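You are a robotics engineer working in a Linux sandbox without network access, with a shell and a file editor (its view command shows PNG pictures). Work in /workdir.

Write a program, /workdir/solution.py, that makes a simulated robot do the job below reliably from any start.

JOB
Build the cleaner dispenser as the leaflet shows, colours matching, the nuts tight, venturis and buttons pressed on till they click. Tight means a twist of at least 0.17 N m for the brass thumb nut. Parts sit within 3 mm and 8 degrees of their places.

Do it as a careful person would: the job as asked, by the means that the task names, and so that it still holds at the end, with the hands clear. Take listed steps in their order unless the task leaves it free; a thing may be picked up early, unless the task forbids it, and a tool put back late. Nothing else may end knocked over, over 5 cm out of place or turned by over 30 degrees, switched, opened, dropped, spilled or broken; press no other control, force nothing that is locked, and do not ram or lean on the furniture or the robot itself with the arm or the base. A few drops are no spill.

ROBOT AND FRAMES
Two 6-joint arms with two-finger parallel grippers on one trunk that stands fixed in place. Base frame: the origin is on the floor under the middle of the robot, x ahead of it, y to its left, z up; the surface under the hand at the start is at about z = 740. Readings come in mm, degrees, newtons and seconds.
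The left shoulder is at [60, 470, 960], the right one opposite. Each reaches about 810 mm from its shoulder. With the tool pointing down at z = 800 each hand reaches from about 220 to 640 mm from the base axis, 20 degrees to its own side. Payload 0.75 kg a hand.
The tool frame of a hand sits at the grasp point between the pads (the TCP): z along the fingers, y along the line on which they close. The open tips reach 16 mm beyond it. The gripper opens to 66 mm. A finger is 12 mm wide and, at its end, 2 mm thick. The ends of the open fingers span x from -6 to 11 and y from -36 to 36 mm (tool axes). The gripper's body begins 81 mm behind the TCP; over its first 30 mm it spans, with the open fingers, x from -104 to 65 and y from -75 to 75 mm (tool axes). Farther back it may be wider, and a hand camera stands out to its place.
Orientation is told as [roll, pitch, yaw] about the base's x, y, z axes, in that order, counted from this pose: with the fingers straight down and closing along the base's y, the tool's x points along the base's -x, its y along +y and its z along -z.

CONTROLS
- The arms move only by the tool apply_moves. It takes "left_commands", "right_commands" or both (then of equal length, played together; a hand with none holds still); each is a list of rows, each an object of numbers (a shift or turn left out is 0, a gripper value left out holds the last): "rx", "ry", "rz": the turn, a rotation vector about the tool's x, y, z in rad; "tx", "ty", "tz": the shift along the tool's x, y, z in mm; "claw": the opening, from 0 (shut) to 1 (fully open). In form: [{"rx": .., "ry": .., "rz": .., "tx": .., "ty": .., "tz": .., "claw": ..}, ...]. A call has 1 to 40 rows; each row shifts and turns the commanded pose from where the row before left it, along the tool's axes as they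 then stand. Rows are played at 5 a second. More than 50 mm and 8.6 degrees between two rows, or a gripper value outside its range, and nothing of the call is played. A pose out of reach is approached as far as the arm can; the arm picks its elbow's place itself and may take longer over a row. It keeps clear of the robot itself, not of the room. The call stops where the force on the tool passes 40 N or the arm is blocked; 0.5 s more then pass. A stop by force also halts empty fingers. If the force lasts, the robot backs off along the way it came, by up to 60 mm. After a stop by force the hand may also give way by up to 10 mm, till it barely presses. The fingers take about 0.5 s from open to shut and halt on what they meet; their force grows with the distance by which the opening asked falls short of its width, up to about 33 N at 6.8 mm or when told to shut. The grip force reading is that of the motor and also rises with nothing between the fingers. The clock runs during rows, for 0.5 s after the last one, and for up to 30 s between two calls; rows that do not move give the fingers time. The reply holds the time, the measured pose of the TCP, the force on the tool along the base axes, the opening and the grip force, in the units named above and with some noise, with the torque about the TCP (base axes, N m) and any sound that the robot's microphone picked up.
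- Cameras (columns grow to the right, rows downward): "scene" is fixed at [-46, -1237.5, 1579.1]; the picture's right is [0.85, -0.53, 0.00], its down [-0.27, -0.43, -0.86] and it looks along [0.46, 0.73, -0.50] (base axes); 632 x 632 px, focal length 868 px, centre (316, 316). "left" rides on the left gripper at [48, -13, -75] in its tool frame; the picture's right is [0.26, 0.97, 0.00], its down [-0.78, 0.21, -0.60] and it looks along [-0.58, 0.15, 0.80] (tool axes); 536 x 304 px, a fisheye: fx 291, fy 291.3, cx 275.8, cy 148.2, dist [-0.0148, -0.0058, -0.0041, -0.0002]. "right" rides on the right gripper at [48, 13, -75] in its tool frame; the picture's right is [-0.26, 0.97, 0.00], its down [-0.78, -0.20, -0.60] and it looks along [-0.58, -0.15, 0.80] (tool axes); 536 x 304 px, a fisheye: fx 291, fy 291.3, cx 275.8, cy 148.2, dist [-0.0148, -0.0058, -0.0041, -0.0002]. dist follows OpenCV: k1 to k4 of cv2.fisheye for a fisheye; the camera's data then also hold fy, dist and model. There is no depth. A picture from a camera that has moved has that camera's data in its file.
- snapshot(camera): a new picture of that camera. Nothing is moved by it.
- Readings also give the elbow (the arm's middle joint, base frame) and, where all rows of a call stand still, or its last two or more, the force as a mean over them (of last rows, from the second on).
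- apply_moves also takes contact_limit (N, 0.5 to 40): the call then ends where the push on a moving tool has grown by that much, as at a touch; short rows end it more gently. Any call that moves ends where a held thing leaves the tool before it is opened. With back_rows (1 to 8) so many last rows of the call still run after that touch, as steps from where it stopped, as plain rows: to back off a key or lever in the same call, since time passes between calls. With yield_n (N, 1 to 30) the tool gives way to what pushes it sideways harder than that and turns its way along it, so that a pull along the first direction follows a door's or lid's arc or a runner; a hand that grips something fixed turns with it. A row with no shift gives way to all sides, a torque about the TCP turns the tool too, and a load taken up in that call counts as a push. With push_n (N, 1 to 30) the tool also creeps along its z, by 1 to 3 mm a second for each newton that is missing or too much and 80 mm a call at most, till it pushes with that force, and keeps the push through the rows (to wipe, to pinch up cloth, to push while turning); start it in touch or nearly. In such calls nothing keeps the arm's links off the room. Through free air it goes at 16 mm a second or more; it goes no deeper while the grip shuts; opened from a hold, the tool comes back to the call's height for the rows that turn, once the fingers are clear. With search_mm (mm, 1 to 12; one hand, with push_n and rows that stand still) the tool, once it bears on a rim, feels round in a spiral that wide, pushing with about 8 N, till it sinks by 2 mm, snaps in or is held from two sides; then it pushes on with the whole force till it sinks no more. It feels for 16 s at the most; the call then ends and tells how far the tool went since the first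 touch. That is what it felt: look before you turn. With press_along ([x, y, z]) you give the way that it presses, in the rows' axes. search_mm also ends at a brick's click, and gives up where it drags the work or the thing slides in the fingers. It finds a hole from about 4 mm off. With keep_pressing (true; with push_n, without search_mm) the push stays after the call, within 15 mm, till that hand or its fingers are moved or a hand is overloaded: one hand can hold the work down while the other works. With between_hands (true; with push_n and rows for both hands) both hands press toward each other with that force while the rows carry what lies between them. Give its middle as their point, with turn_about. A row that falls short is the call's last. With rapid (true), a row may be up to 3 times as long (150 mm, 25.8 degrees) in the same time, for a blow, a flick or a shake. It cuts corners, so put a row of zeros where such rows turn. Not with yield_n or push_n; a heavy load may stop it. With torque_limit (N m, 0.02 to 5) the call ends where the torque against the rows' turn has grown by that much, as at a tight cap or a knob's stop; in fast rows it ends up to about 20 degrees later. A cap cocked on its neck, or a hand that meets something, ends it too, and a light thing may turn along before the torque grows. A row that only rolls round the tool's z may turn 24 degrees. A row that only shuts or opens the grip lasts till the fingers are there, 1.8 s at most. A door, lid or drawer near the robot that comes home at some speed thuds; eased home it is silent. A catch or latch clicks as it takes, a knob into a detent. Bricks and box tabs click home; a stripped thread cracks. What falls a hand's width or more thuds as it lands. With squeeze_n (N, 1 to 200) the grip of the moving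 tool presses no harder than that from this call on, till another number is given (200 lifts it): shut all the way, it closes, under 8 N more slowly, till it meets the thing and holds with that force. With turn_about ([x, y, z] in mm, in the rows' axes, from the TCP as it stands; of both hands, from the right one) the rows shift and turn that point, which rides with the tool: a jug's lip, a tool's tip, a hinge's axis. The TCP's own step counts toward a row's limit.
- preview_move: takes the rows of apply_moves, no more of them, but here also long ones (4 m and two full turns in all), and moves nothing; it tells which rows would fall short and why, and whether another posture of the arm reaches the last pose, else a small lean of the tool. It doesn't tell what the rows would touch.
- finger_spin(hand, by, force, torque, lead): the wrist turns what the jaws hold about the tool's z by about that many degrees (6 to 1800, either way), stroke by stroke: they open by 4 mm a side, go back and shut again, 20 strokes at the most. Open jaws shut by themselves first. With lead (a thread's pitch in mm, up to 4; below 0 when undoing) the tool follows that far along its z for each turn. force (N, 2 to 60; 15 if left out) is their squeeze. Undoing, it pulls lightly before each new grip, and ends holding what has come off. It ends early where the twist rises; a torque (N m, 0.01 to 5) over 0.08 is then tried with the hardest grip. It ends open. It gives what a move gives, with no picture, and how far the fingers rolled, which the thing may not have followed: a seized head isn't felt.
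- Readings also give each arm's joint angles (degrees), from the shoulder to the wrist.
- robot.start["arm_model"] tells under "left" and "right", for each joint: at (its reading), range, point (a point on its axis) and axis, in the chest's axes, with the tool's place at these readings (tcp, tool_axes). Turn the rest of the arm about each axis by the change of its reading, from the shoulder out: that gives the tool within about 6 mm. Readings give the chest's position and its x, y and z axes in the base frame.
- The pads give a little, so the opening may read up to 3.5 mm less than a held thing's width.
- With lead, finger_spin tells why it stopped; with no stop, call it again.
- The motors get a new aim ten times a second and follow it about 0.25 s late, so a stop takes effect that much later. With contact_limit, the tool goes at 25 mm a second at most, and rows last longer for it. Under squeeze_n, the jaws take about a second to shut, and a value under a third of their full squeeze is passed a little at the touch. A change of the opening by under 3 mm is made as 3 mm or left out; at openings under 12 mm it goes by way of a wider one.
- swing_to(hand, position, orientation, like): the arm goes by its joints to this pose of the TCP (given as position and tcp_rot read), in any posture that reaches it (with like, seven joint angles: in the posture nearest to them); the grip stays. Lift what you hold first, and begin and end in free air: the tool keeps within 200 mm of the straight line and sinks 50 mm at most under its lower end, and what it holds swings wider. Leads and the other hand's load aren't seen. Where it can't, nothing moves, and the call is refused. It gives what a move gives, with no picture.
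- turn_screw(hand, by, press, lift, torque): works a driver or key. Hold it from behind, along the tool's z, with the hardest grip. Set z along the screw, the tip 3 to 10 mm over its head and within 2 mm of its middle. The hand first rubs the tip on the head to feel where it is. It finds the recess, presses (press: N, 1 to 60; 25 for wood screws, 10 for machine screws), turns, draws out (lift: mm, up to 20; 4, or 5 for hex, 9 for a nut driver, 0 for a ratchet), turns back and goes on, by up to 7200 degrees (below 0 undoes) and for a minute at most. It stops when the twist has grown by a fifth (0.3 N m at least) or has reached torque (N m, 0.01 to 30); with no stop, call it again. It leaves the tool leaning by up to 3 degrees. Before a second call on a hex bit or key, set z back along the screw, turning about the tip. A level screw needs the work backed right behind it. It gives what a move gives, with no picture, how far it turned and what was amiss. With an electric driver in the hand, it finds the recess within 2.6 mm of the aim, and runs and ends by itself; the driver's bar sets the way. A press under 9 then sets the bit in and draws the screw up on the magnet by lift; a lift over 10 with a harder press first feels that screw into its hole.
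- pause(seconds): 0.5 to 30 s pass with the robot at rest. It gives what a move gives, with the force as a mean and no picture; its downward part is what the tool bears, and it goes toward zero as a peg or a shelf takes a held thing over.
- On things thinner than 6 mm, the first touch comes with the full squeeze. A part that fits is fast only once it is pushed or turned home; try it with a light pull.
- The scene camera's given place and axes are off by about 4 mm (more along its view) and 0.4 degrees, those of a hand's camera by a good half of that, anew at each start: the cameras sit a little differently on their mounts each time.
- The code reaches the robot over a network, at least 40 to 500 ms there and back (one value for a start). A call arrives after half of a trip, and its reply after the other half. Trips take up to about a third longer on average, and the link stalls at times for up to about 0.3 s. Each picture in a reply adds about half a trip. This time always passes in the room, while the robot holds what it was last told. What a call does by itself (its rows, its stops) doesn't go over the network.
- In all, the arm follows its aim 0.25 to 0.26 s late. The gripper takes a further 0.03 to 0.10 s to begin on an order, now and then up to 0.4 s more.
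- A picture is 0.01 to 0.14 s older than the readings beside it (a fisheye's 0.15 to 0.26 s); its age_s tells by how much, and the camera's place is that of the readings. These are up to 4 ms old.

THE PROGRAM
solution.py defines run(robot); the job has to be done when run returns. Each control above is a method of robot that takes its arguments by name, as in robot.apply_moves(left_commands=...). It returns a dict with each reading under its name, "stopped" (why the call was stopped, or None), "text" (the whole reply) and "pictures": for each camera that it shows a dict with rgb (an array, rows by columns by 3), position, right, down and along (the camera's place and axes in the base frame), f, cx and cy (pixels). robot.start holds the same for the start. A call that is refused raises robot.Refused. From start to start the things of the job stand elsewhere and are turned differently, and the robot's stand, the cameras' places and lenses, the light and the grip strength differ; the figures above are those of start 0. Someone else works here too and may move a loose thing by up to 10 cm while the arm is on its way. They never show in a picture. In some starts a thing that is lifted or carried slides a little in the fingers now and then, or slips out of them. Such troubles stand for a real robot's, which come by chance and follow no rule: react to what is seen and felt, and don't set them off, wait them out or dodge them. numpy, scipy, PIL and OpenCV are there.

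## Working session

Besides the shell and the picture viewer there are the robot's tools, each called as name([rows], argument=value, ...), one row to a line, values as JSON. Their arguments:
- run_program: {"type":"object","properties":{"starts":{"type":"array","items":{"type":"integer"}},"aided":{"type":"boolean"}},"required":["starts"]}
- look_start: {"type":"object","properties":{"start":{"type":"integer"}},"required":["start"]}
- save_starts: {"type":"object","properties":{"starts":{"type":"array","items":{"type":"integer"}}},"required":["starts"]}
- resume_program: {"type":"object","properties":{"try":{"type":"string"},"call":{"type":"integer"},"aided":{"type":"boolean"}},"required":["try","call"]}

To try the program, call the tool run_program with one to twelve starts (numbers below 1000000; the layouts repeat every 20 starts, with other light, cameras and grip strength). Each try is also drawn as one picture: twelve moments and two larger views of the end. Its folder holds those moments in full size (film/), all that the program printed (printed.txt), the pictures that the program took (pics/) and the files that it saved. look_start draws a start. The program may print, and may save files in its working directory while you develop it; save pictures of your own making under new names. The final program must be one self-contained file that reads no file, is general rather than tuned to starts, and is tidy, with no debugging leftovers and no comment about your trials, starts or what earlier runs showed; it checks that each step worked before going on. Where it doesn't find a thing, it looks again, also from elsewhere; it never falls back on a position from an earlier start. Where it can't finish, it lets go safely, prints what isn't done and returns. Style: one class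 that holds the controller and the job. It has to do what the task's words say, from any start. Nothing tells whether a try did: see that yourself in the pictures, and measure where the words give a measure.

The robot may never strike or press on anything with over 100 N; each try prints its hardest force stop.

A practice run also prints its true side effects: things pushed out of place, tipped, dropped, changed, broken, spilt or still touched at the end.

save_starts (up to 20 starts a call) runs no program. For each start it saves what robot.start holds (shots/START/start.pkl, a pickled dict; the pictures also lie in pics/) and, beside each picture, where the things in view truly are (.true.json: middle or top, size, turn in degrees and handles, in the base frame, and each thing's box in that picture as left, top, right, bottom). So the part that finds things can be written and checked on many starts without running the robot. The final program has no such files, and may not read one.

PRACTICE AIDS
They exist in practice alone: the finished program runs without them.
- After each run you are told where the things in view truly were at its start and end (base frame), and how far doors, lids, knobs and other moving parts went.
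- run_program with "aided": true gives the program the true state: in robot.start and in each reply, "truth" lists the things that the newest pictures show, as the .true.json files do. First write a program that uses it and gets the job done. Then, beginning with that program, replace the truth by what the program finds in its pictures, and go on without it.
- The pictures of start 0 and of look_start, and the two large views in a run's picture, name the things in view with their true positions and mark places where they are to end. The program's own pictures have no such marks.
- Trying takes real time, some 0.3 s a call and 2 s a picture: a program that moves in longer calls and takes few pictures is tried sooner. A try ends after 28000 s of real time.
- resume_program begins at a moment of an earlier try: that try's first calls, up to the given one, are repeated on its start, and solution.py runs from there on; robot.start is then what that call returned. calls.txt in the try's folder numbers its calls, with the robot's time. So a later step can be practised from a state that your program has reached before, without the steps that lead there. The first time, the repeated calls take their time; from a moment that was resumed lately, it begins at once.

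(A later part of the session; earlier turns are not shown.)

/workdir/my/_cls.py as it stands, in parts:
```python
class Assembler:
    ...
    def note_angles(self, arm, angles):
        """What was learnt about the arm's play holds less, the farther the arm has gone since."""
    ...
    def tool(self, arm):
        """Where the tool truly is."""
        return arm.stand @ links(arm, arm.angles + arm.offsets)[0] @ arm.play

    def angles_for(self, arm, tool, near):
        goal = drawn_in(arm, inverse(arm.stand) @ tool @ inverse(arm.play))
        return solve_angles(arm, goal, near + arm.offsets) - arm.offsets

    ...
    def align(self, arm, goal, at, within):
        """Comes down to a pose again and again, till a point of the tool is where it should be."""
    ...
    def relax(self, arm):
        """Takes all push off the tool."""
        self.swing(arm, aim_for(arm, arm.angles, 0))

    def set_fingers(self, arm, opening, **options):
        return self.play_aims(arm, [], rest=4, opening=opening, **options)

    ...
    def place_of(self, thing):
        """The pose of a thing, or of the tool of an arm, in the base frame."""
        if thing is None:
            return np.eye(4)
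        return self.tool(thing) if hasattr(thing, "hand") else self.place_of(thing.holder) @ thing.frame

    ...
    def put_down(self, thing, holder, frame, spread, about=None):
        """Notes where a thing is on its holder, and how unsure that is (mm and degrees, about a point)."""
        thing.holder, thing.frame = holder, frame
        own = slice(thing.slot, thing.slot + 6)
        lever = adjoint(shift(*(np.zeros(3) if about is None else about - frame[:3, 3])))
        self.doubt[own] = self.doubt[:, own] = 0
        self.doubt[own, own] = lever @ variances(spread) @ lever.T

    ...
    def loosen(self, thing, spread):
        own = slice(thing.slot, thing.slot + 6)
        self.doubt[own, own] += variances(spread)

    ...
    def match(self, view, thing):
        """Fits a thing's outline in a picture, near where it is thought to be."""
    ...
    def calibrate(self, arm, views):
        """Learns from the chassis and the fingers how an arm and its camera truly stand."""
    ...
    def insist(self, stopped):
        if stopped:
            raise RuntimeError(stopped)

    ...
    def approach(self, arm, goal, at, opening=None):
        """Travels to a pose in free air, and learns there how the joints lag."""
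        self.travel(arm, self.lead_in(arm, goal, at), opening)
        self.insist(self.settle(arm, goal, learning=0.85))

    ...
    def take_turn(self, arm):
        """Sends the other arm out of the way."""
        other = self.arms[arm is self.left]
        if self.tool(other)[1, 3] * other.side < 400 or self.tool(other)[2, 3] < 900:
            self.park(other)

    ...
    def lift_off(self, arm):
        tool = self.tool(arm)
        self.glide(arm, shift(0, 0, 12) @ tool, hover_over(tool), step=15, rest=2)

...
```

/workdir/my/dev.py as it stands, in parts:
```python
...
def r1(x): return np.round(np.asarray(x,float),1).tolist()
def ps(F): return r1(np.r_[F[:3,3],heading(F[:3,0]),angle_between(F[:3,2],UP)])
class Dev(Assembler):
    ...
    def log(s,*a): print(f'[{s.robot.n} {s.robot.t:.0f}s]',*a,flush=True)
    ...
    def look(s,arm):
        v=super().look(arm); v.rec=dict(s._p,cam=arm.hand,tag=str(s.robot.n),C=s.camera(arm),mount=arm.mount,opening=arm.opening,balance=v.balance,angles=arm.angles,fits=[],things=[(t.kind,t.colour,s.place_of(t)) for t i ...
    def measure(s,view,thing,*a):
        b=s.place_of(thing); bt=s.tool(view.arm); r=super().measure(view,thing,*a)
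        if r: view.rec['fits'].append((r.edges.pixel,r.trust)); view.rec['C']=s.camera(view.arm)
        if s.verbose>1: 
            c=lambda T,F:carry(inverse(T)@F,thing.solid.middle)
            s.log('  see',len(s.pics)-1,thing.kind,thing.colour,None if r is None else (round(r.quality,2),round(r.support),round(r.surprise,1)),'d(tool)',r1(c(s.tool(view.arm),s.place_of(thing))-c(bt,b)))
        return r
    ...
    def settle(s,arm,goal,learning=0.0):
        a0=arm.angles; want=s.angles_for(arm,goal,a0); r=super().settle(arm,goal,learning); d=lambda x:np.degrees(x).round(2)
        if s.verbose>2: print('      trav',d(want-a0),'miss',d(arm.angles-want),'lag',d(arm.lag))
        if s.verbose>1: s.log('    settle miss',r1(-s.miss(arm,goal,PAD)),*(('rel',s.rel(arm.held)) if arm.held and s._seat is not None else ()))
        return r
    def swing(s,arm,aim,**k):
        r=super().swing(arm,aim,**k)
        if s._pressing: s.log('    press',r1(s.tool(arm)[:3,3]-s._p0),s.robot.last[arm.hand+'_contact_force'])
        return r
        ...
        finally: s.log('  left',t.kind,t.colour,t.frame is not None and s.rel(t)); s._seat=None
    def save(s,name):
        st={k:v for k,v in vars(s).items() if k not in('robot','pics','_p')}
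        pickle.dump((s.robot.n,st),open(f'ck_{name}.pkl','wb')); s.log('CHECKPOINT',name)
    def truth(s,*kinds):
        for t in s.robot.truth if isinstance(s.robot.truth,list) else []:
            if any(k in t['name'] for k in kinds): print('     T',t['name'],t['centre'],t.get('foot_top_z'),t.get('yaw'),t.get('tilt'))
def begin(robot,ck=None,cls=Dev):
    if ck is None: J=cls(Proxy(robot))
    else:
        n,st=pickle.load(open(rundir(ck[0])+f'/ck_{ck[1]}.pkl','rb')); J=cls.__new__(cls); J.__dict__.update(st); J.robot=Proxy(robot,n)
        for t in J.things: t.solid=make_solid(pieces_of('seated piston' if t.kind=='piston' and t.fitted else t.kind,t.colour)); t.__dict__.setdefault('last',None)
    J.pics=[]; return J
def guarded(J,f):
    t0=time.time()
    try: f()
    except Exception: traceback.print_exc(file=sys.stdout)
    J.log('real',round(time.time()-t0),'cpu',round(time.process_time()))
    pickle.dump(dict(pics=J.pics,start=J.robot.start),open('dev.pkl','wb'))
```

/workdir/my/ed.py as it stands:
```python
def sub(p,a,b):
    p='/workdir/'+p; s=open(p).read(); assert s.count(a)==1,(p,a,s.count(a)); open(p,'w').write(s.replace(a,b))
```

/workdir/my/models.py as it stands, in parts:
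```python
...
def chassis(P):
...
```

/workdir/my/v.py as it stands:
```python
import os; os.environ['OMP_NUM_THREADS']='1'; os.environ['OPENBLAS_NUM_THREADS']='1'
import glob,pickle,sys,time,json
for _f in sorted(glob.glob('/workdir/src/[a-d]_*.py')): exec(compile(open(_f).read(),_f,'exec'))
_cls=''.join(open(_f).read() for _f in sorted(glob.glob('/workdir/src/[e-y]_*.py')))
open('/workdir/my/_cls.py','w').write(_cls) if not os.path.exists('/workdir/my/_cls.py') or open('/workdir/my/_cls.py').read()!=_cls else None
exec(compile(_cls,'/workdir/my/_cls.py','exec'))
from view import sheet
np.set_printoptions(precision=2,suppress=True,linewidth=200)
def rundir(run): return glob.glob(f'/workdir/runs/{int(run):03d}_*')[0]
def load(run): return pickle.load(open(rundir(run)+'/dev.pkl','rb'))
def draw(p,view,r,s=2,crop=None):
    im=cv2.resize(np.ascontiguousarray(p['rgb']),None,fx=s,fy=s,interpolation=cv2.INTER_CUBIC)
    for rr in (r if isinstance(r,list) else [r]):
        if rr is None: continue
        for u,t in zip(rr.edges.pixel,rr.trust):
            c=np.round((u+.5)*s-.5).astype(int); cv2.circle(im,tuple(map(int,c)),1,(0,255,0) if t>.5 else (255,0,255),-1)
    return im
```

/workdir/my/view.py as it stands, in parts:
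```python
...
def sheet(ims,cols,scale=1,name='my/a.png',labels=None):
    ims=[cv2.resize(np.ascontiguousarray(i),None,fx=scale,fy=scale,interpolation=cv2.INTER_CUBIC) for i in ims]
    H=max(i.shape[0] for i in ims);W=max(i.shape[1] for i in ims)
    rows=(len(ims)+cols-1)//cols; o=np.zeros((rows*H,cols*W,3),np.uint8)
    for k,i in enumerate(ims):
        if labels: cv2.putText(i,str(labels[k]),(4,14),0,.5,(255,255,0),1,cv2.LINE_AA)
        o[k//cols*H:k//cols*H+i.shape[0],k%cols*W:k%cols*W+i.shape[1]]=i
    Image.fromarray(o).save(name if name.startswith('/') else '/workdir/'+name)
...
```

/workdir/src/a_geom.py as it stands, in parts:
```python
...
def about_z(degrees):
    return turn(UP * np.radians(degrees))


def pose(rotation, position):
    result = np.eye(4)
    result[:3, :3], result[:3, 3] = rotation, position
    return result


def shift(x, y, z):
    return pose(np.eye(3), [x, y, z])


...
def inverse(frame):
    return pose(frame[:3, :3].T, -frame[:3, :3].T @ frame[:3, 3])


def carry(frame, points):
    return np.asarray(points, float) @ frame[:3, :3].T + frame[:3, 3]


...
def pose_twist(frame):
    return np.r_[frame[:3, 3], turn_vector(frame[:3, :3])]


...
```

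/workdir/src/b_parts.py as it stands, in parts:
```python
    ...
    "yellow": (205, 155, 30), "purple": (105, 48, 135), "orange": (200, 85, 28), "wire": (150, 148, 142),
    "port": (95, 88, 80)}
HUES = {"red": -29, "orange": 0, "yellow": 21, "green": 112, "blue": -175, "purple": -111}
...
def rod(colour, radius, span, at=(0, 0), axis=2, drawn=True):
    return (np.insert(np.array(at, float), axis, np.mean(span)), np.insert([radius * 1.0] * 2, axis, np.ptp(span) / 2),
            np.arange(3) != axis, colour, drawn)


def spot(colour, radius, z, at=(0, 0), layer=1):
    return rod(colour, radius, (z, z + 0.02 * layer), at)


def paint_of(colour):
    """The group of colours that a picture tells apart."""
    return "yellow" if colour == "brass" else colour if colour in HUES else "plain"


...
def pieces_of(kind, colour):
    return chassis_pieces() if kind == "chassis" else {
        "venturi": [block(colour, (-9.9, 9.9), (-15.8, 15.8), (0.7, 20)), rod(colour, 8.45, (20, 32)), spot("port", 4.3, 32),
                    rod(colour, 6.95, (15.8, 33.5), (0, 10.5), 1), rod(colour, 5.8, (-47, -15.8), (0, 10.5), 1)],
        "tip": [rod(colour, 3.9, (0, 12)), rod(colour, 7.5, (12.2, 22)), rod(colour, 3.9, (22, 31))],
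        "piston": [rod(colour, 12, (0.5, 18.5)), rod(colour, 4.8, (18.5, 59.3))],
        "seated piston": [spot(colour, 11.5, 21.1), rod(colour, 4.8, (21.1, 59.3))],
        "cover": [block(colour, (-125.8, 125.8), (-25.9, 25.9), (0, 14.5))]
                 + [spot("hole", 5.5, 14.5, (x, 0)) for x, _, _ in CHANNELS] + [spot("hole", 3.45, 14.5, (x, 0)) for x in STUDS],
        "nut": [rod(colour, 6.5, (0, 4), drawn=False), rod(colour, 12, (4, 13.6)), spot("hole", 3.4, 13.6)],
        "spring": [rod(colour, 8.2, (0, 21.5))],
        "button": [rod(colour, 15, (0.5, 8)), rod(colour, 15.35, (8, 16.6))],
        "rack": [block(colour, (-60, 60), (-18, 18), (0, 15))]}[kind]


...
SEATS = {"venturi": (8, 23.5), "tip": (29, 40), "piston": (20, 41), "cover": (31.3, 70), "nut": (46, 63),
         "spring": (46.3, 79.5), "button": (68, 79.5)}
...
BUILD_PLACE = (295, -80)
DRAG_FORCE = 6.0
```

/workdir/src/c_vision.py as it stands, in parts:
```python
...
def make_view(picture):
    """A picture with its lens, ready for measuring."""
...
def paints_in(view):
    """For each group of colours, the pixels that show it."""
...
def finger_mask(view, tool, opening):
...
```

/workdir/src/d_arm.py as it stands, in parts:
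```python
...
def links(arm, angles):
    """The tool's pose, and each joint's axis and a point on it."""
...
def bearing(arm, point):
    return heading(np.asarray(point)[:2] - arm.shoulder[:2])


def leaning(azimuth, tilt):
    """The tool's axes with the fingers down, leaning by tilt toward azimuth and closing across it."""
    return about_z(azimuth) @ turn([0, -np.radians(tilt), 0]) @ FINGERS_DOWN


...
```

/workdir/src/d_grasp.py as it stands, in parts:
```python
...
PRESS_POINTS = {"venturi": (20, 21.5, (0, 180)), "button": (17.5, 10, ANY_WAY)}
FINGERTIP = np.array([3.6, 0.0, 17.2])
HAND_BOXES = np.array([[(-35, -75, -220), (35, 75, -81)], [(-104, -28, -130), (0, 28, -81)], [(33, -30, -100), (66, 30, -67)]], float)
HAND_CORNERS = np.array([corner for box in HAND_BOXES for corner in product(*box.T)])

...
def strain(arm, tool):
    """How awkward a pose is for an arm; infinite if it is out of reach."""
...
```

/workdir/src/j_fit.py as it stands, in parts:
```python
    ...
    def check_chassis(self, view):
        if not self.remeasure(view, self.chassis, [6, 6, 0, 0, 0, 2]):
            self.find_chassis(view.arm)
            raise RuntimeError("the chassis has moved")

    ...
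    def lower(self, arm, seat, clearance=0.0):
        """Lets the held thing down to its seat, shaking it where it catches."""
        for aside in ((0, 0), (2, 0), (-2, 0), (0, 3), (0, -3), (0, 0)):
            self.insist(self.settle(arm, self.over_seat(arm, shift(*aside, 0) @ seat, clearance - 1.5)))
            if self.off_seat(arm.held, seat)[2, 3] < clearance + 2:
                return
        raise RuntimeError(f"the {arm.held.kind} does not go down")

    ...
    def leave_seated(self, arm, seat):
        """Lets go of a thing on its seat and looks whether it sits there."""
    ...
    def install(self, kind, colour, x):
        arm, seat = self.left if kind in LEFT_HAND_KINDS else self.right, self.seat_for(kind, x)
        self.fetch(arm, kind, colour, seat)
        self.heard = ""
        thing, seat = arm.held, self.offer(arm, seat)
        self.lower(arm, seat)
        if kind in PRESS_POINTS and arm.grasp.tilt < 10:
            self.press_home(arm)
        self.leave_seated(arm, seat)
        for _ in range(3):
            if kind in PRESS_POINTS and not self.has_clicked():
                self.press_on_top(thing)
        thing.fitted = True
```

View /workdir/start0/pics/000_scene.png

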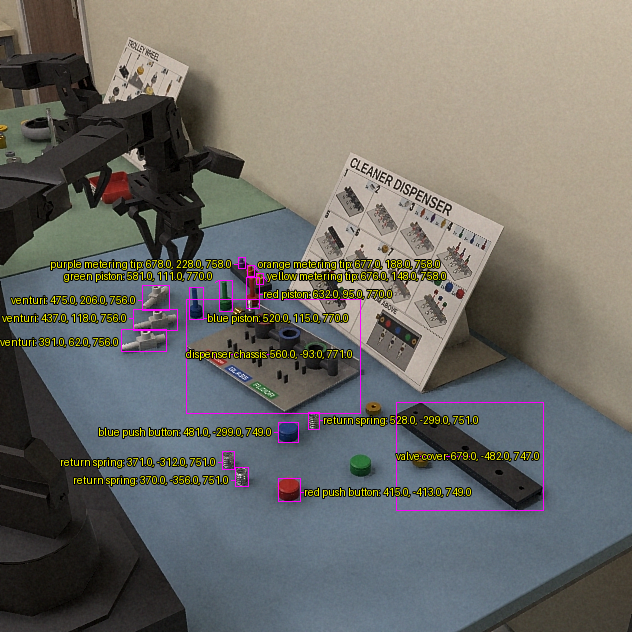

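```bash
cd /workdir; tail -60 runs/031*/printed.txt | cut -c1-220; tail -3 runs/031*/calls.txt; ls runs/031*/; ls my
```

```text
 [-104.   70.]
 [   2.  178.]
 [-175.  175.]
 [-105.  126.]
 [-175.  175.]] [ 44.28  24.45 105.02   3.14  49.91  -1.98]
[474 849s]     settle miss [0.1, 0.1, 2.6] rel [-0.1, 0.1, 7.6, 0.4, 0.5, -0.1]
[476 851s]     settle miss [0.1, 0.1, 7.5] rel [-0.2, 0.2, 7.5, 0.4, 0.3, -0.1]
[478 854s]     settle miss [0.3, 0.2, 10.2] rel [-0.2, 0.4, 7.2, 0.4, 0.3, -0.1]
[479 854s]   see 0 nut brass (0.5, 36, 0.3) d(tool) [0.1, 0.0, -0.2]
[479 854s]   see 0 chassis steel (0.55, 231, 5.4) d(tool) [-0.3, -0.2, -0.0]
[479 854s] [-0.2, 0.0, 7.4, 0.4, 0.3, -0.1]
[480 857s] grip roll -1.8 lead -0.16 tool [-2.1, 1.6, 21.8] [-0.09, 0.11, 0.01] [-2.1, -2.8, 6.2] 24.5 8.7
[482 860s] roll roll 47.5 lead 0.63 tool [-0.2, -0.3, 21.7] [-0.05, -0.02, 0.12] [4.7, 6.1, -8.1] 23.8 8.4
[484 864s] roll roll 97.8 lead 0.35 tool [-0.3, -1.0, 22.3] [0.14, -0.1, 0.01] [2.7, 2.9, -7.9] 23.8 8.7
[486 867s] roll roll 147.7 lead 0.5 tool [-0.1, -1.1, 22.4] [-0.06, 0.0, 0.17] [5.6, 6.1, -8.1] 23.8 7.9
[489 875s] roll roll -149.5 lead -0.5 tool [-0.7, -1.3, 25.3] [-0.02, 0.1, -0.12] [3.2, 3.4, -2.4] 31.8 0.1
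[490 875s]   see 1 chassis steel None d(tool) [0.0, 0.0, 0.0]
[490 875s]   see 1 nut brass (0.49, 50, 3.1) d(tool) [-0.6, 0.3, -4.5]
[490 875s] nut [0.1, -0.1, 7.4, -0.0, -0.0, 0.0]
[491 878s] grip roll -149.9 lead -0.07 tool [0.6, -1.7, 25.5] [-0.03, 0.16, 0.04] [2.0, 0.9, -0.2] 23.8 9.2
[493 882s] roll roll -100.5 lead 0.51 tool [-0.1, -1.7, 25.3] [0.1, -0.04, 0.11] [-1.7, -0.6, 0.5] 23.9 8.5
[495 885s] roll roll -50.4 lead 0.32 tool [-0.4, -1.3, 25.4] [-0.02, 0.03, 0.14] [2.1, 2.5, -0.5] 23.9 8.5
[497 888s] roll roll -0.5 lead 0.48 tool [-0.0, -0.4, 25.3] [0.03, 0.08, 0.11] [2.2, 3.1, -0.3] 23.8 8.6
[499 891s] roll roll 49.6 lead 0.39 tool [0.6, -0.2, 25.3] [-0.04, 0.04, 0.12] [2.2, 1.9, 0.2] 23.8 8.7
[501 894s] roll roll 99.7 lead 0.25 tool [1.2, -0.5, 25.2] [0.11, -0.07, 0.09] [0.7, 0.7, -0.3] 23.8 8.7
[503 897s] roll roll 149.5 lead 0.46 tool [1.5, -1.6, 25.1] [0.11, -0.11, 0.11] [-1.2, -0.1, 0.1] 23.8 9.0
[506 905s] roll roll -149.2 lead -0.83 tool [0.9, -2.0, 26.1] [0.0, 0.05, -0.14] [1.4, 1.1, -2.3] 31.8 0.1
[507 905s]   see 2 chassis steel None d(tool) [0.0, 0.0, 0.0]
[507 905s]   see 2 nut brass (0.51, 54, 1.2) d(tool) [-0.4, 0.3, 0.8]
[507 905s] nut [0.2, -0.2, 6.7, -0.1, -0.0, -0.0]
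[508 908s] grip roll -150.1 lead 0.13 tool [0.2, -1.8, 26.6] [-0.16, 0.02, 0.02] [1.5, 2.0, 0.1] 23.9 8.6
[510 911s] roll roll -100.6 lead 0.56 tool [0.1, -1.6, 26.3] [-0.01, 0.03, 0.14] [0.6, 1.1, 0.3] 23.9 8.6
[512 914s] roll roll -50.1 lead 0.06 tool [-0.1, -1.2, 26.2] [0.1, -0.03, 0.08] [-0.3, -0.4, -0.1] 23.9 8.3
[514 917s] roll roll -0.5 lead 0.41 tool [-0.2, -0.7, 26.2] [0.17, -0.08, 0.07] [-0.4, 0.0, 0.5] 23.8 8.4
[516 920s] roll roll 49.3 lead 0.7 tool [0.4, -0.5, 26.4] [0.06, 0.03, 0.09] [1.3, 2.2, 0.0] 23.8 8.7
[518 923s] roll roll 99.4 lead 0.57 tool [0.8, -0.9, 26.3] [-0.01, -0.01, 0.09] [2.4, 1.3, 0.5] 23.8 8.9
[520 926s] roll roll 149.5 lead 0.52 tool [1.3, -1.3, 26.0] [-0.05, 0.05, 0.11] [1.8, 1.7, -0.3] 23.8 8.2
[523 934s] roll roll -149.7 lead -0.33 tool [-0.3, -2.3, 27.0] [-0.05, -0.04, 0.0] [-0.5, 0.3, -1.8] 31.8 0.2
[524 934s]   see 3 chassis steel None d(tool) [0.0, 0.0, 0.0]
[524 934s]   see 3 nut brass (0.48, 51, 1.1) d(tool) [-0.4, 0.1, 0.8]
[524 934s] nut [0.2, -0.2, 6.0, -0.1, -0.0, -0.0]
[525 937s] grip roll -149.9 lead -0.12 tool [0.3, -2.1, 27.1] [-0.01, 0.17, 0.04] [0.4, 0.4, 0.0] 23.9 8.3
[527 940s] roll roll -100.5 lead 0.48 tool [-0.5, -1.9, 27.1] [0.14, -0.03, 0.07] [0.0, -1.2, -0.4] 23.9 8.4
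[529 944s] roll roll -50.4 lead 0.4 tool [-0.7, -1.2, 26.9] [0.16, 0.03, 0.07] [-0.2, -0.5, 0.0] 23.9 8.6
[531 946s] roll roll -0.3 lead 0.29 tool [-0.2, -0.6, 27.0] [0.08, 0.05, 0.12] [0.7, 0.3, -0.1] 23.8 8.2
[533 950s] roll roll 49.8 lead 0.19 tool [0.7, -0.1, 26.9] [0.13, -0.06, 0.12] [0.0, -0.2, 0.6] 23.8 9.1
[535 952s] roll roll 99.4 lead 0.63 tool [1.5, -0.7, 26.8] [-0.05, 0.03, 0.13] [1.6, -0.1, 0.1] 23.8 8.7
[537 956s] roll roll 149.6 lead 0.38 tool [1.7, -1.4, 26.4] [-0.02, 0.08, 0.12] [0.0, 0.1, -0.1] 23.8 8.9
[540 963s] roll roll -149.8 lead -0.17 tool [0.1, -1.8, 27.3] [-0.02, -0.07, -0.08] [-0.5, -0.2, -2.5] 31.8 0.0
[541 963s]   see 4 chassis steel None d(tool) [0.0, 0.0, 0.0]
[541 963s]   see 4 nut brass (0.46, 47, 1.6) d(tool) [-0.3, 0.4, 0.9]
[541 963s] nut [0.3, -0.3, 5.3, -0.1, -0.1, -0.0]
[542 967s] grip roll -149.9 lead -0.07 tool [0.3, -1.8, 27.7] [-0.02, 0.15, 0.04] [0.2, 0.7, 0.5] 23.8 9.6
[544 970s] roll roll -100.3 lead 0.31 tool [-0.1, -1.6, 27.6] [0.11, -0.01, 0.09] [-1.4, -1.5, 0.1] 23.8 9.1
[546 973s] roll roll -50.3 lead 0.31 tool [-0.3, -1.2, 27.5] [-0.03, 0.08, 0.09] [0.0, 0.2, 0.2] 23.8 9.4
[548 976s] roll roll -0.6 lead 0.52 tool [-0.1, -0.6, 27.1] [-0.01, 0.16, 0.1] [1.8, 1.6, -0.1] 23.8 9.6
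[550 979s] roll roll 49.7 lead 0.26 tool [0.7, -0.4, 27.3] [0.14, -0.07, 0.07] [0.1, -0.4, -0.5] 23.8 8.8
[552 982s] roll roll 99.6 lead 0.4 tool [1.3, -0.7, 27.2] [-0.02, 0.05, 0.1] [1.1, 0.2, 0.1] 23.8 8.8
[554 985s] roll roll 149.5 lead 0.5 tool [1.4, -1.7, 27.1] [0.12, -0.02, 0.13] [-1.7, -0.6, 0.9] 23.8 8.7
[554 985s] real 336 cpu 5
552 981.9 s pause
553 983.6 s swing_to
554 985.0 s pause
calls.txt
dev.pkl
film
film.png
pics
printed.txt
solution.py
__pycache__
_cls.py
a.png
b.png
ba.py
cam.py
ch.pkl
ch1.0.pkl
ch1.6.pkl
ch2.2.pkl
dev.py
ed.py
lib.py
masks.pkl
mock.py
models.py
scene_0.png
scene_12.png
scene_18.png
scene_6.png
sheet.py
t1.py
t10.py
t11.py
t12.py
t13.py
t14.py
t15.py
t16.py
t17.py
t18.py
t19.py
t2.py
t20.py
t21.py
t22.py
t23.py
t3.py
t30.py
t4.py
t4b.py
t5.py
t6.py
t7.py
t8.py
t9.py
truth.py
v.py
view.py
```

```bash
cd /workdir/my; cat > t31.py <<'E'
from dev import *
D=load(31)
J=begin(SimpleNamespace(start=D['start'],Refused=Exception),(30,'nut_on'))
arm=J.right
def view_of(p):
    v=make_view(p); v.arm=arm; arm.opening=p['opening']; J.note_angles(arm,p['angles']); v.hidden=finger_mask(v,inverse(arm.mount),arm.opening); v.balance=p['balance']; v.paints=paints_in(v); return v
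ims=[]
for k in (0,1,4):
    p=D['pics'][k]; v=view_of(p)
    if k==1:
        t=arm.held; arm.held=None; J.put_down(t,J.chassis,J._seat@shift(0,0,7),[.3,.3,3,.3,.3,.1])
    r=J.match(v,J.chassis); print(k,r and (r.quality,r.support,r.surprise))
    ims.append(draw(p,v,r,1.6))
sheet(ims,2)
E
python3 t31.py
```

```text
0 (0.5487761641573272, 231.58354127439208, 5.061549274526695)
1 (0.3459779051592528, 160.18777008873406, 14.84579267533184)
4 (0.34074811494689805, 160.49236213998898, 11.899633421514633)
```

View /workdir/my/a.png

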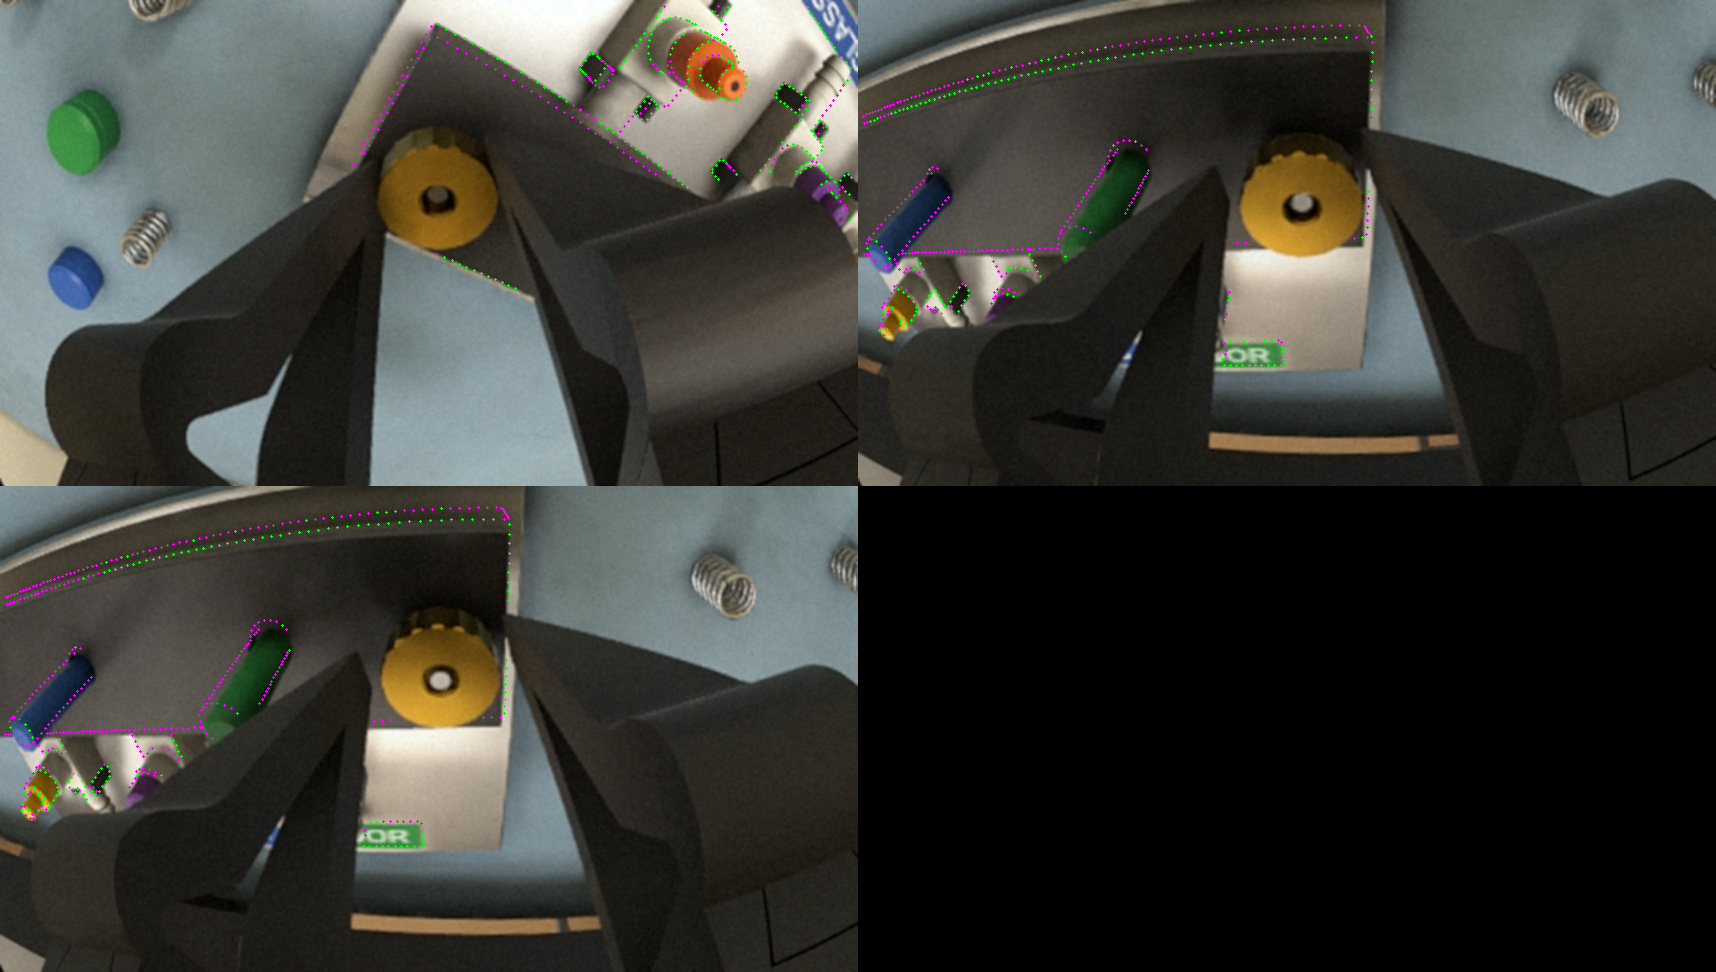

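```bash
cd /workdir/my; cat > t32.py <<'E'
from dev import *
D=load(31); im=D['pics'][4]['rgb']
print('nut top',im[135,270],im[110,275],'side',[im[y,x].tolist() for y,x in((80,275),(82,262),(82,290),(78,282))],'cover',im[70,200],im[100,230],'table',im[100,400], D['pics'][4]['balance'])
D=load(30); ims=[]
for k,p in enumerate(D['pics']): ims.append(p['rgb'][20:200,170:390])
print(len(ims)); sheet(ims[:4],4,2)
J=begin(SimpleNamespace(start=D['start'],Refused=Exception),(30,'nut_on'))
for arm in J.arms:
    T,ax,pt=links(arm,arm.angles); print(arm.hand,ax[5]@T[:3,2],np.degrees(arm.limits[5]), carry(inverse(T),pt[5]), pose_twist(arm.play), np.degrees(arm.lag),np.degrees(arm.friction))
E
python3 t32.py
```

```text
nut top [208 157  49] [114  82  26] side [[35, 24, 7], [22, 14, 3], [41, 31, 13], [27, 20, 5]] cover [35 34 28] [47 45 42] table [103 112 113] [-0.05  0.09  0.01]
9
left -0.9999996901283175 [-175.  175.] [ -0.01   0.08 -94.94] [-0.    0.01  0.01 -0.    0.   -0.  ] [ 0.05  0.74  0.53 -0.1   0.36  0.15] [0.23 0.83 0.45 0.12 0.17 0.36]
right 0.9999997130440477 [-175.  175.] [ -0.    -0.05 -94.92] [-0.14  0.15 -0.1   0.    0.    0.  ] [ 0.01  0.32  0.4   0.03 -0.06 -0.02] [0.24 0.78 0.46 0.11 0.14 0.35]
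```

View /workdir/my/a.png

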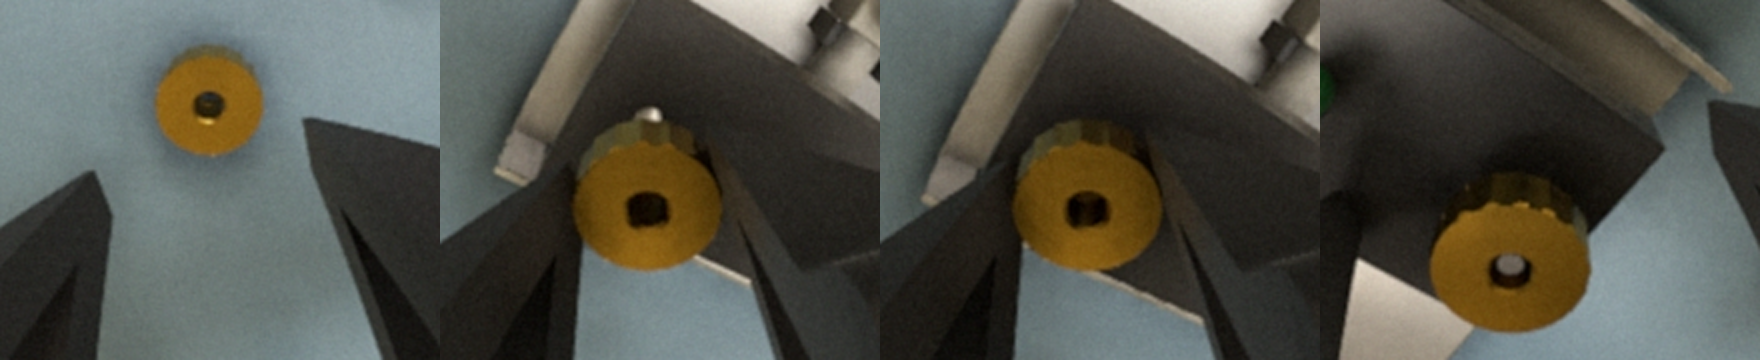

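```bash
cd /workdir/my; cat > /tmp/e.py <<'E'
import sys; sys.path.insert(0,'/workdir/my')
from ed import sub
sub('src/b_parts.py','''"port": (95, 88, 80)}''','''"port": (95, 88, 80), "knurl": (70, 58, 30)}''')
sub('src/b_parts.py','''"yellow" if colour == "brass" else''','''"yellow" if colour in ("brass", "knurl") else''')
sub('src/b_parts.py','''"nut": [rod(colour, 6.5, (0, 4), drawn=False), rod(colour, 12, (4, 13.6)), spot("hole", 3.4, 13.6)],''',
'''"nut": [rod("knurl", 6.5, (0, 4), drawn=False), rod("knurl", 11.9, (4, 13.6), drawn=False), spot(colour, 12, 13.6),
                spot("hole", 3.4, 13.6, layer=2)],''')
sub('src/b_parts.py','''DRAG_FORCE = 6.0
''','''DRAG_FORCE = 6.0
THREAD_LENGTH = 7.4
NUT_OPENING = 32.0
STROKE = 166.0
TIGHT = 0.3
''')
E
python3 /tmp/e.py
cat > ../src/k_nut.py <<'E'

    # ------------------------------------------------------------ tightening

    def around_nut(self, arm, nut):
        """The pose of the tool upright around a nut, the wrist unwound."""
        point = carry(self.place_of(nut), (FINGERTIP[2] + 4) * UP)
        return pose(leaning(bearing(arm, point), 0), point)

    def roll(self, arm, degrees):
        """Aims the wrist at a clockwise angle, the other joints held. Gives the twist (N m) that the fingers then exert."""
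        self.insist(self.swing(arm, np.r_[arm.aim[:5], -arm.side * np.radians(degrees)]))
        return STIFFNESS[5] * (-arm.side * (arm.aim - arm.angles)[5] - arm.friction[5])

    def wind_back(self, arm, nut):
        """Opens the fingers, turns the wrist back, and follows the nut down."""
        self.set_fingers(arm, NUT_OPENING)
        self.roll(arm, -STROKE)
        self.loosen(self.chassis, [0.7, 0.7, 0, 0, 0, 0.3])
        self.loosen(nut, [0, 0, 1, 0, 0, 0])
        if not self.measure(self.look(arm), nut):
            raise RuntimeError("the nut is not to be seen on its stud")
        goal = self.around_nut(arm, nut) @ pose(about_z(-STROKE), [0, 0, 0])
        arm.aim = arm.aim + 0.6 * (self.angles_for(arm, goal, arm.angles) - arm.angles)

    def tighten(self, nut):
        """Runs a nut down with so light a grip that the fingers slip once it bears, then tightens it by small steps."""
        arm = min(self.arms, key=lambda arm: strain(arm, self.around_nut(arm, nut)))
        self.take_turn(arm)
        self.approach(arm, shift(0, 0, 25) @ self.around_nut(arm, nut), TIP_MIDDLE, NUT_OPENING)
        view = self.look(arm)
        self.check_chassis(view)
        self.measure(view, nut)
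        self.align(arm, shift(0, 0, 12) @ self.around_nut(arm, nut), TIP_MIDDLE, 1.0)
        self.insist(self.settle(arm, self.around_nut(arm, nut)))
        for _ in range(16):
            self.set_fingers(arm, 0, squeeze_n=10)
            twist = self.roll(arm, STROKE)
            self.wind_back(arm, nut)
            if twist > 0.1 and nut.frame[2, 3] < SEATS["nut"][0] + 2.5:
                break
        self.set_fingers(arm, 0, squeeze_n=22)
        for degrees in np.arange(4 - STROKE, 0, 4):
            twist = self.roll(arm, degrees)
            if twist > TIGHT:
                break
        self.relax(arm)
        self.set_fingers(arm, NUT_OPENING, squeeze_n=200)
        self.lift_off(arm)
        if twist <= TIGHT:
            raise RuntimeError("the nut is not tight yet")
E
python3 - <<'E'
import sys; sys.path.insert(0,'/workdir/my')
from ed import sub
sub('src/d_grasp.py','''FINGERTIP = np.array([3.6, 0.0, 17.2])
''','''FINGERTIP = np.array([3.6, 0.0, 17.2])
TIP_MIDDLE = FINGERTIP * UP
''')
sub('src/j_fit.py','''        self.lower(arm, seat)
        if kind in PRESS''','''        if kind == "nut":
            seat = shift(0, 0, THREAD_LENGTH) @ seat
        self.lower(arm, seat)
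        if kind in PRESS''')
sub('src/j_fit.py','''        thing.fitted = True
''','''        if kind == "nut":
            self.tighten(thing)
        thing.fitted = True
''')
sub('my/dev.py','''    def save(s,name):''','''    def roll(s,arm,deg):
        t=super().roll(arm,deg); L=s.robot.last; h=arm.hand
        s.log('    roll',deg,'twist',round(t,2),'Tz',L[h+'_torque'][2],'open',arm.opening,L[h+'_gripper_force'],'tool',r1(carry(inverse(s.chassis.frame)@s.tool(arm),TIP_MIDDLE))); return t
    def wind_back(s,arm,nut):
        super().wind_back(arm,nut); s.log('    nut',r1(nut.frame[:3,3]),'chassis',ps(s.chassis.frame))
    def save(s,name):''')
E
cat > ../solution.py <<'E'
import sys; sys.path.insert(0,'/workdir/my')
from dev import *
def run(robot):
    J=begin(robot,(30,'nut_on')); J.verbose=2
    def f():
        arm=J.right; t=arm.held; seat=shift(0,0,THREAD_LENGTH)@J._seat
        J.lower(arm,seat); J.leave_seated(arm,seat)
        J.tighten(t); t.fitted=True; J.save('nut1')
        J.calibrate(arm,CALIBRATION_VIEWS[1:3]); J.truth('chassis'); J.log(ps(J.chassis.frame)); J.save('nut1b')
    guarded(J,f)
E
tail -c 300 ../src/j_fit.py; python3 -c "import dev"
```

```text
.tilt < 10:
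            self.press_home(arm)
        self.leave_seated(arm, seat)
        for _ in range(3):
            if kind in PRESS_POINTS and not self.has_clicked():
                self.press_on_top(thing)
        if kind == "nut":
            self.tighten(thing)
        thing.fitted = True
```

resume_program(try="030_start4", call=472, aided=true)

```text
start 4: the program ran to its end; ended at 1000 s after 68 calls; force stops 0; side effects: mix nut is still touched; picture: runs/032_start4/film.png
truly, at the start (base frame, mm): dispenser chassis middle [520.0, -13.0, 771.0], turned -81.0 degrees; red piston middle [558.0, 241.0, 770.0], turned 121.0 degrees; yellow metering tip middle [705.0, 256.0, 758.0], turned 99.0 degrees; return spring middle [463.0, -244.0, 751.0], turned 70.0 degrees; blue piston middle [611.0, 349.0, 770.0], turned 93.0 degrees; purple metering tip middle [693.0, 335.0, 758.0], turned 99.0 degrees; return spring middle [376.0, -225.0, 751.0], turned 54.0 degrees; green piston middle [618.0, 216.0, 770.0], turned 65.0 degrees; orange metering tip middle [699.0, 296.0, 758.0], turned 99.0 degrees; return spring middle [384.0, -339.0, 751.0], turned 129.0 degrees; valve cover middle [693.0, -371.0, 747.0], turned -82.0 degrees; venturi middle [359.0, 134.0, 756.0], turned -51.0 degrees; red push button middle [510.0, -384.0, 749.0], turned 101.0 degrees; venturi middle [462.0, 236.0, 756.0], turned -111.0 degrees; blue push button middle [597.0, -285.0, 749.0], turned 76.0 degrees; venturi middle [503.0, 306.0, 756.0], turned -84.0 degrees
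truly, at the end (base frame, mm): dispenser chassis middle [290.0, -62.0, 771.0], turned -85.0 degrees; yellow metering tip middle [275.0, -3.0, 785.0], turned 44.0 degrees; return spring middle [463.0, -244.0, 751.0], turned 70.0 degrees; purple metering tip middle [280.0, -71.0, 785.0], turned 29.0 degrees; return spring middle [362.0, -269.0, 751.0], turned 54.0 degrees; green piston middle [341.0, -135.0, 790.0], turned 25.0 degrees; orange metering tip middle [286.0, -139.0, 785.0], turned 43.0 degrees; return spring middle [384.0, -339.0, 751.0], turned 129.0 degrees; valve cover middle [336.0, -66.0, 779.0], turned -85.0 degrees; venturi middle [279.0, -139.0, 764.0], turned -85.0 degrees; red push button middle [510.0, -384.0, 749.0], turned 101.0 degrees; venturi middle [268.0, -4.0, 764.0], turned -85.0 degrees; blue push button middle [525.0, -281.0, 749.0], turned 76.0 degrees; venturi middle [274.0, -71.0, 764.0], turned -85.0 degrees; green push button middle [433.0, -287.0, 749.0], turned 84.0 degrees; brass thumb nut middle [585.0, -210.0, 747.0], turned 92.0 degrees
.3, 54.3]
[509 920s]   see 4 nut brass (0.55, 40, 3.1) d(tool) [-1.7, 0.1, 1.3]
[509 920s]     nut [110.5, 46.5, 51.7] chassis [294.4, -71.5, 740.0, -84.8, 0.0]
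[512 930s]     roll 166.0 twist 0.09 Tz 0.11 open 23.8 8.3 tool [109.2, 46.4, 55.6]
[515 938s]     roll -166.0 twist -0.1 Tz -0.06 open 31.8 0.0 tool [110.3, 46.1, 55.3]
[516 938s]   see 5 nut brass (0.58, 41, 1.1) d(tool) [-0.7, -0.1, 1.0]
[516 938s]     nut [110.5, 46.4, 50.9] chassis [294.2, -71.6, 740.0, -85.0, 0.0]
[519 948s]     roll 166.0 twist 0.1 Tz 0.16 open 23.8 8.0 tool [109.1, 47.0, 55.7]
[522 956s]     roll -166.0 twist -0.08 Tz -0.04 open 31.8 0.1 tool [110.6, 46.4, 54.2]
[523 956s]   see 6 nut brass (0.57, 39, 1.6) d(tool) [-0.0, -0.0, 1.6]
[523 956s]     nut [110.5, 46.4, 49.6] chassis [294.1, -71.6, 740.0, -85.0, 0.0]
[526 966s]     roll 166.0 twist -0.05 Tz 0.03 open 23.8 8.7 tool [110.1, 46.0, 54.4]
[529 974s]     roll -166.0 twist -0.11 Tz -0.07 open 31.8 0.0 tool [110.5, 46.3, 54.7]
[530 974s]   see 7 nut brass (0.57, 40, 1.1) d(tool) [-0.8, 0.1, 1.1]
[530 974s]     nut [110.5, 46.4, 48.7] chassis [293.9, -71.9, 740.0, -85.1, 0.0]
[533 984s]     roll 166.0 twist 0.02 Tz 0.16 open 23.6 8.2 tool [108.8, 46.8, 54.0]
[536 992s]     roll -166.0 twist -0.1 Tz -0.07 open 31.7 0.0 tool [110.7, 47.1, 53.2]
[537 992s]   see 8 nut brass (0.59, 42, 0.7) d(tool) [-0.1, -0.0, 0.9]
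[537 992s]     nut [110.6, 46.3, 47.9] chassis [293.9, -71.9, 740.0, -85.1, 0.0]
[539 998s] swing_to | stopped (right hand): the held thing left the tool; the commanded pose is now the measured one | stopped (right hand): the held thing left the tool; the commanded pose is now the measured one
Traceback (most recent call last):
  File "/workdir/my/dev.py", line 83, in guarded
    try: f()
         ~^^
  File "solution.py", line 8, in f
    J.tighten(t); t.fitted=True; J.save('nut1')
    ~~~~~~~~~^^^
  File "/workdir/my/_cls.py", line 875, in tighten
    twist = self.roll(arm, STROKE)
  File "/workdir/my/dev.py", line 65, in roll
    t=super().roll(arm,deg); L=s.robot.last; h=arm.hand
  File "/workdir/my/_cls.py", line 849, in roll
    self.insist(self.swing(arm, np.r_[arm.aim[:5], -arm.side * np.radians(degrees)]))
    ~~~~~~~~~~~^^^^^^^^^^^^^^^^^^^^^^^^^^^^^^^^^^^^^^^^^^^^^^^^^^^^^^^^^^^^^^^^^^^^^^
  File "/workdir/my/_cls.py", line 476, in insist
    raise RuntimeError(stopped)
RuntimeError: stopped (right hand): the held thing left the tool; the commanded pose is now the measured one
[540 1000s] real 263 cpu 4
```

```bash
cd /workdir; head -40 runs/032*/printed.txt | cut -c1-200; tail -8 runs/032*/calls.txt
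```

```text
[474 849s]     settle miss [-0.2, 0.0, 1.8] rel [-0.1, -0.1, 0.3, 0.2, 0.1, -0.0]
[474 849s]   leaving [-0.1, -0.1, 0.3, 0.2, 0.1, -0.0]
[479 856s]   see 0 chassis steel (0.63, 294, 1.7) d(tool) [-0.2, 0.2, 0.2]
[479 856s]   see 0 nut brass (0.7, 36, 1.0) d(tool) [0.2, -0.2, -0.4]
[479 856s]   left nut brass [0.2, 0.0, 0.3, 0.5, 0.2, 0.0]
[482 862s]     settle miss [0.5, 1.0, 0.3]
[483 862s]   see 1 chassis steel (0.58, 266, 1.1) d(tool) [-0.1, 0.2, 0.1]
[483 862s]   see 1 nut brass (0.67, 40, 1.1) d(tool) [0.2, 0.1, -0.3]
[486 867s]     settle miss [-0.1, -0.2, -0.1]
[488 870s]     settle miss [-1.0, -1.0, -0.6]
[491 876s]     roll 166.0 twist -0.01 Tz 0.13 open 23.8 8.0 tool [108.0, 46.7, 55.7]
[494 885s]     roll -166.0 twist -0.21 Tz -0.13 open 31.8 0.0 tool [111.4, 43.9, 54.8]
[495 885s]   see 2 nut brass (0.53, 40, 3.0) d(tool) [-1.6, 0.1, 0.3]
[495 885s]     nut [110.4, 46.7, 53.8] chassis [295.5, -70.7, 740.0, -84.3, 0.0]
[498 894s]     roll 166.0 twist 0.03 Tz 0.14 open 23.8 7.8 tool [111.3, 44.5, 53.8]
[501 902s]     roll -166.0 twist -0.15 Tz -0.1 open 31.8 0.1 tool [111.6, 45.1, 52.8]
[502 902s]   see 3 nut brass (0.57, 40, 2.1) d(tool) [-1.3, -0.2, 1.2]
[502 902s]     nut [110.4, 46.6, 52.8] chassis [295.0, -70.9, 740.0, -84.5, 0.0]
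[505 912s]     roll 166.0 twist 0.09 Tz 0.13 open 23.8 8.9 tool [110.7, 44.6, 54.4]
[508 920s]     roll -166.0 twist -0.12 Tz -0.13 open 31.8 0.1 tool [111.5, 45.3, 54.3]
[509 920s]   see 4 nut brass (0.55, 40, 3.1) d(tool) [-1.7, 0.1, 1.3]
[509 920s]     nut [110.5, 46.5, 51.7] chassis [294.4, -71.5, 740.0, -84.8, 0.0]
[512 930s]     roll 166.0 twist 0.09 Tz 0.11 open 23.8 8.3 tool [109.2, 46.4, 55.6]
[515 938s]     roll -166.0 twist -0.1 Tz -0.06 open 31.8 0.0 tool [110.3, 46.1, 55.3]
[516 938s]   see 5 nut brass (0.58, 41, 1.1) d(tool) [-0.7, -0.1, 1.0]
[516 938s]     nut [110.5, 46.4, 50.9] chassis [294.2, -71.6, 740.0, -85.0, 0.0]
[519 948s]     roll 166.0 twist 0.1 Tz 0.16 open 23.8 8.0 tool [109.1, 47.0, 55.7]
[522 956s]     roll -166.0 twist -0.08 Tz -0.04 open 31.8 0.1 tool [110.6, 46.4, 54.2]
[523 956s]   see 6 nut brass (0.57, 39, 1.6) d(tool) [-0.0, -0.0, 1.6]
[523 956s]     nut [110.5, 46.4, 49.6] chassis [294.1, -71.6, 740.0, -85.0, 0.0]
[526 966s]     roll 166.0 twist -0.05 Tz 0.03 open 23.8 8.7 tool [110.1, 46.0, 54.4]
[529 974s]     roll -166.0 twist -0.11 Tz -0.07 open 31.8 0.0 tool [110.5, 46.3, 54.7]
[530 974s]   see 7 nut brass (0.57, 40, 1.1) d(tool) [-0.8, 0.1, 1.1]
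[530 974s]     nut [110.5, 46.4, 48.7] chassis [293.9, -71.9, 740.0, -85.1, 0.0]
[533 984s]     roll 166.0 twist 0.02 Tz 0.16 open 23.6 8.2 tool [108.8, 46.8, 54.0]
[536 992s]     roll -166.0 twist -0.1 Tz -0.07 open 31.7 0.0 tool [110.7, 47.1, 53.2]
[537 992s]   see 8 nut brass (0.59, 42, 0.7) d(tool) [-0.1, -0.0, 0.9]
[537 992s]     nut [110.6, 46.3, 47.9] chassis [293.9, -71.9, 740.0, -85.1, 0.0]
[539 998s] swing_to | stopped (right hand): the held thing left the tool; the commanded pose is now the measured one | stopped (right hand): the held thing left the tool; the commanded pose is now the
Traceback (most recent call last):
533 983.8 s pause
534 985.7 s apply_moves
535 991.0 s swing_to
536 992.4 s pause
537 992.7 s snapshot
538 995.6 s apply_moves
539 998.5 s swing_to
540 999.8 s pause
```

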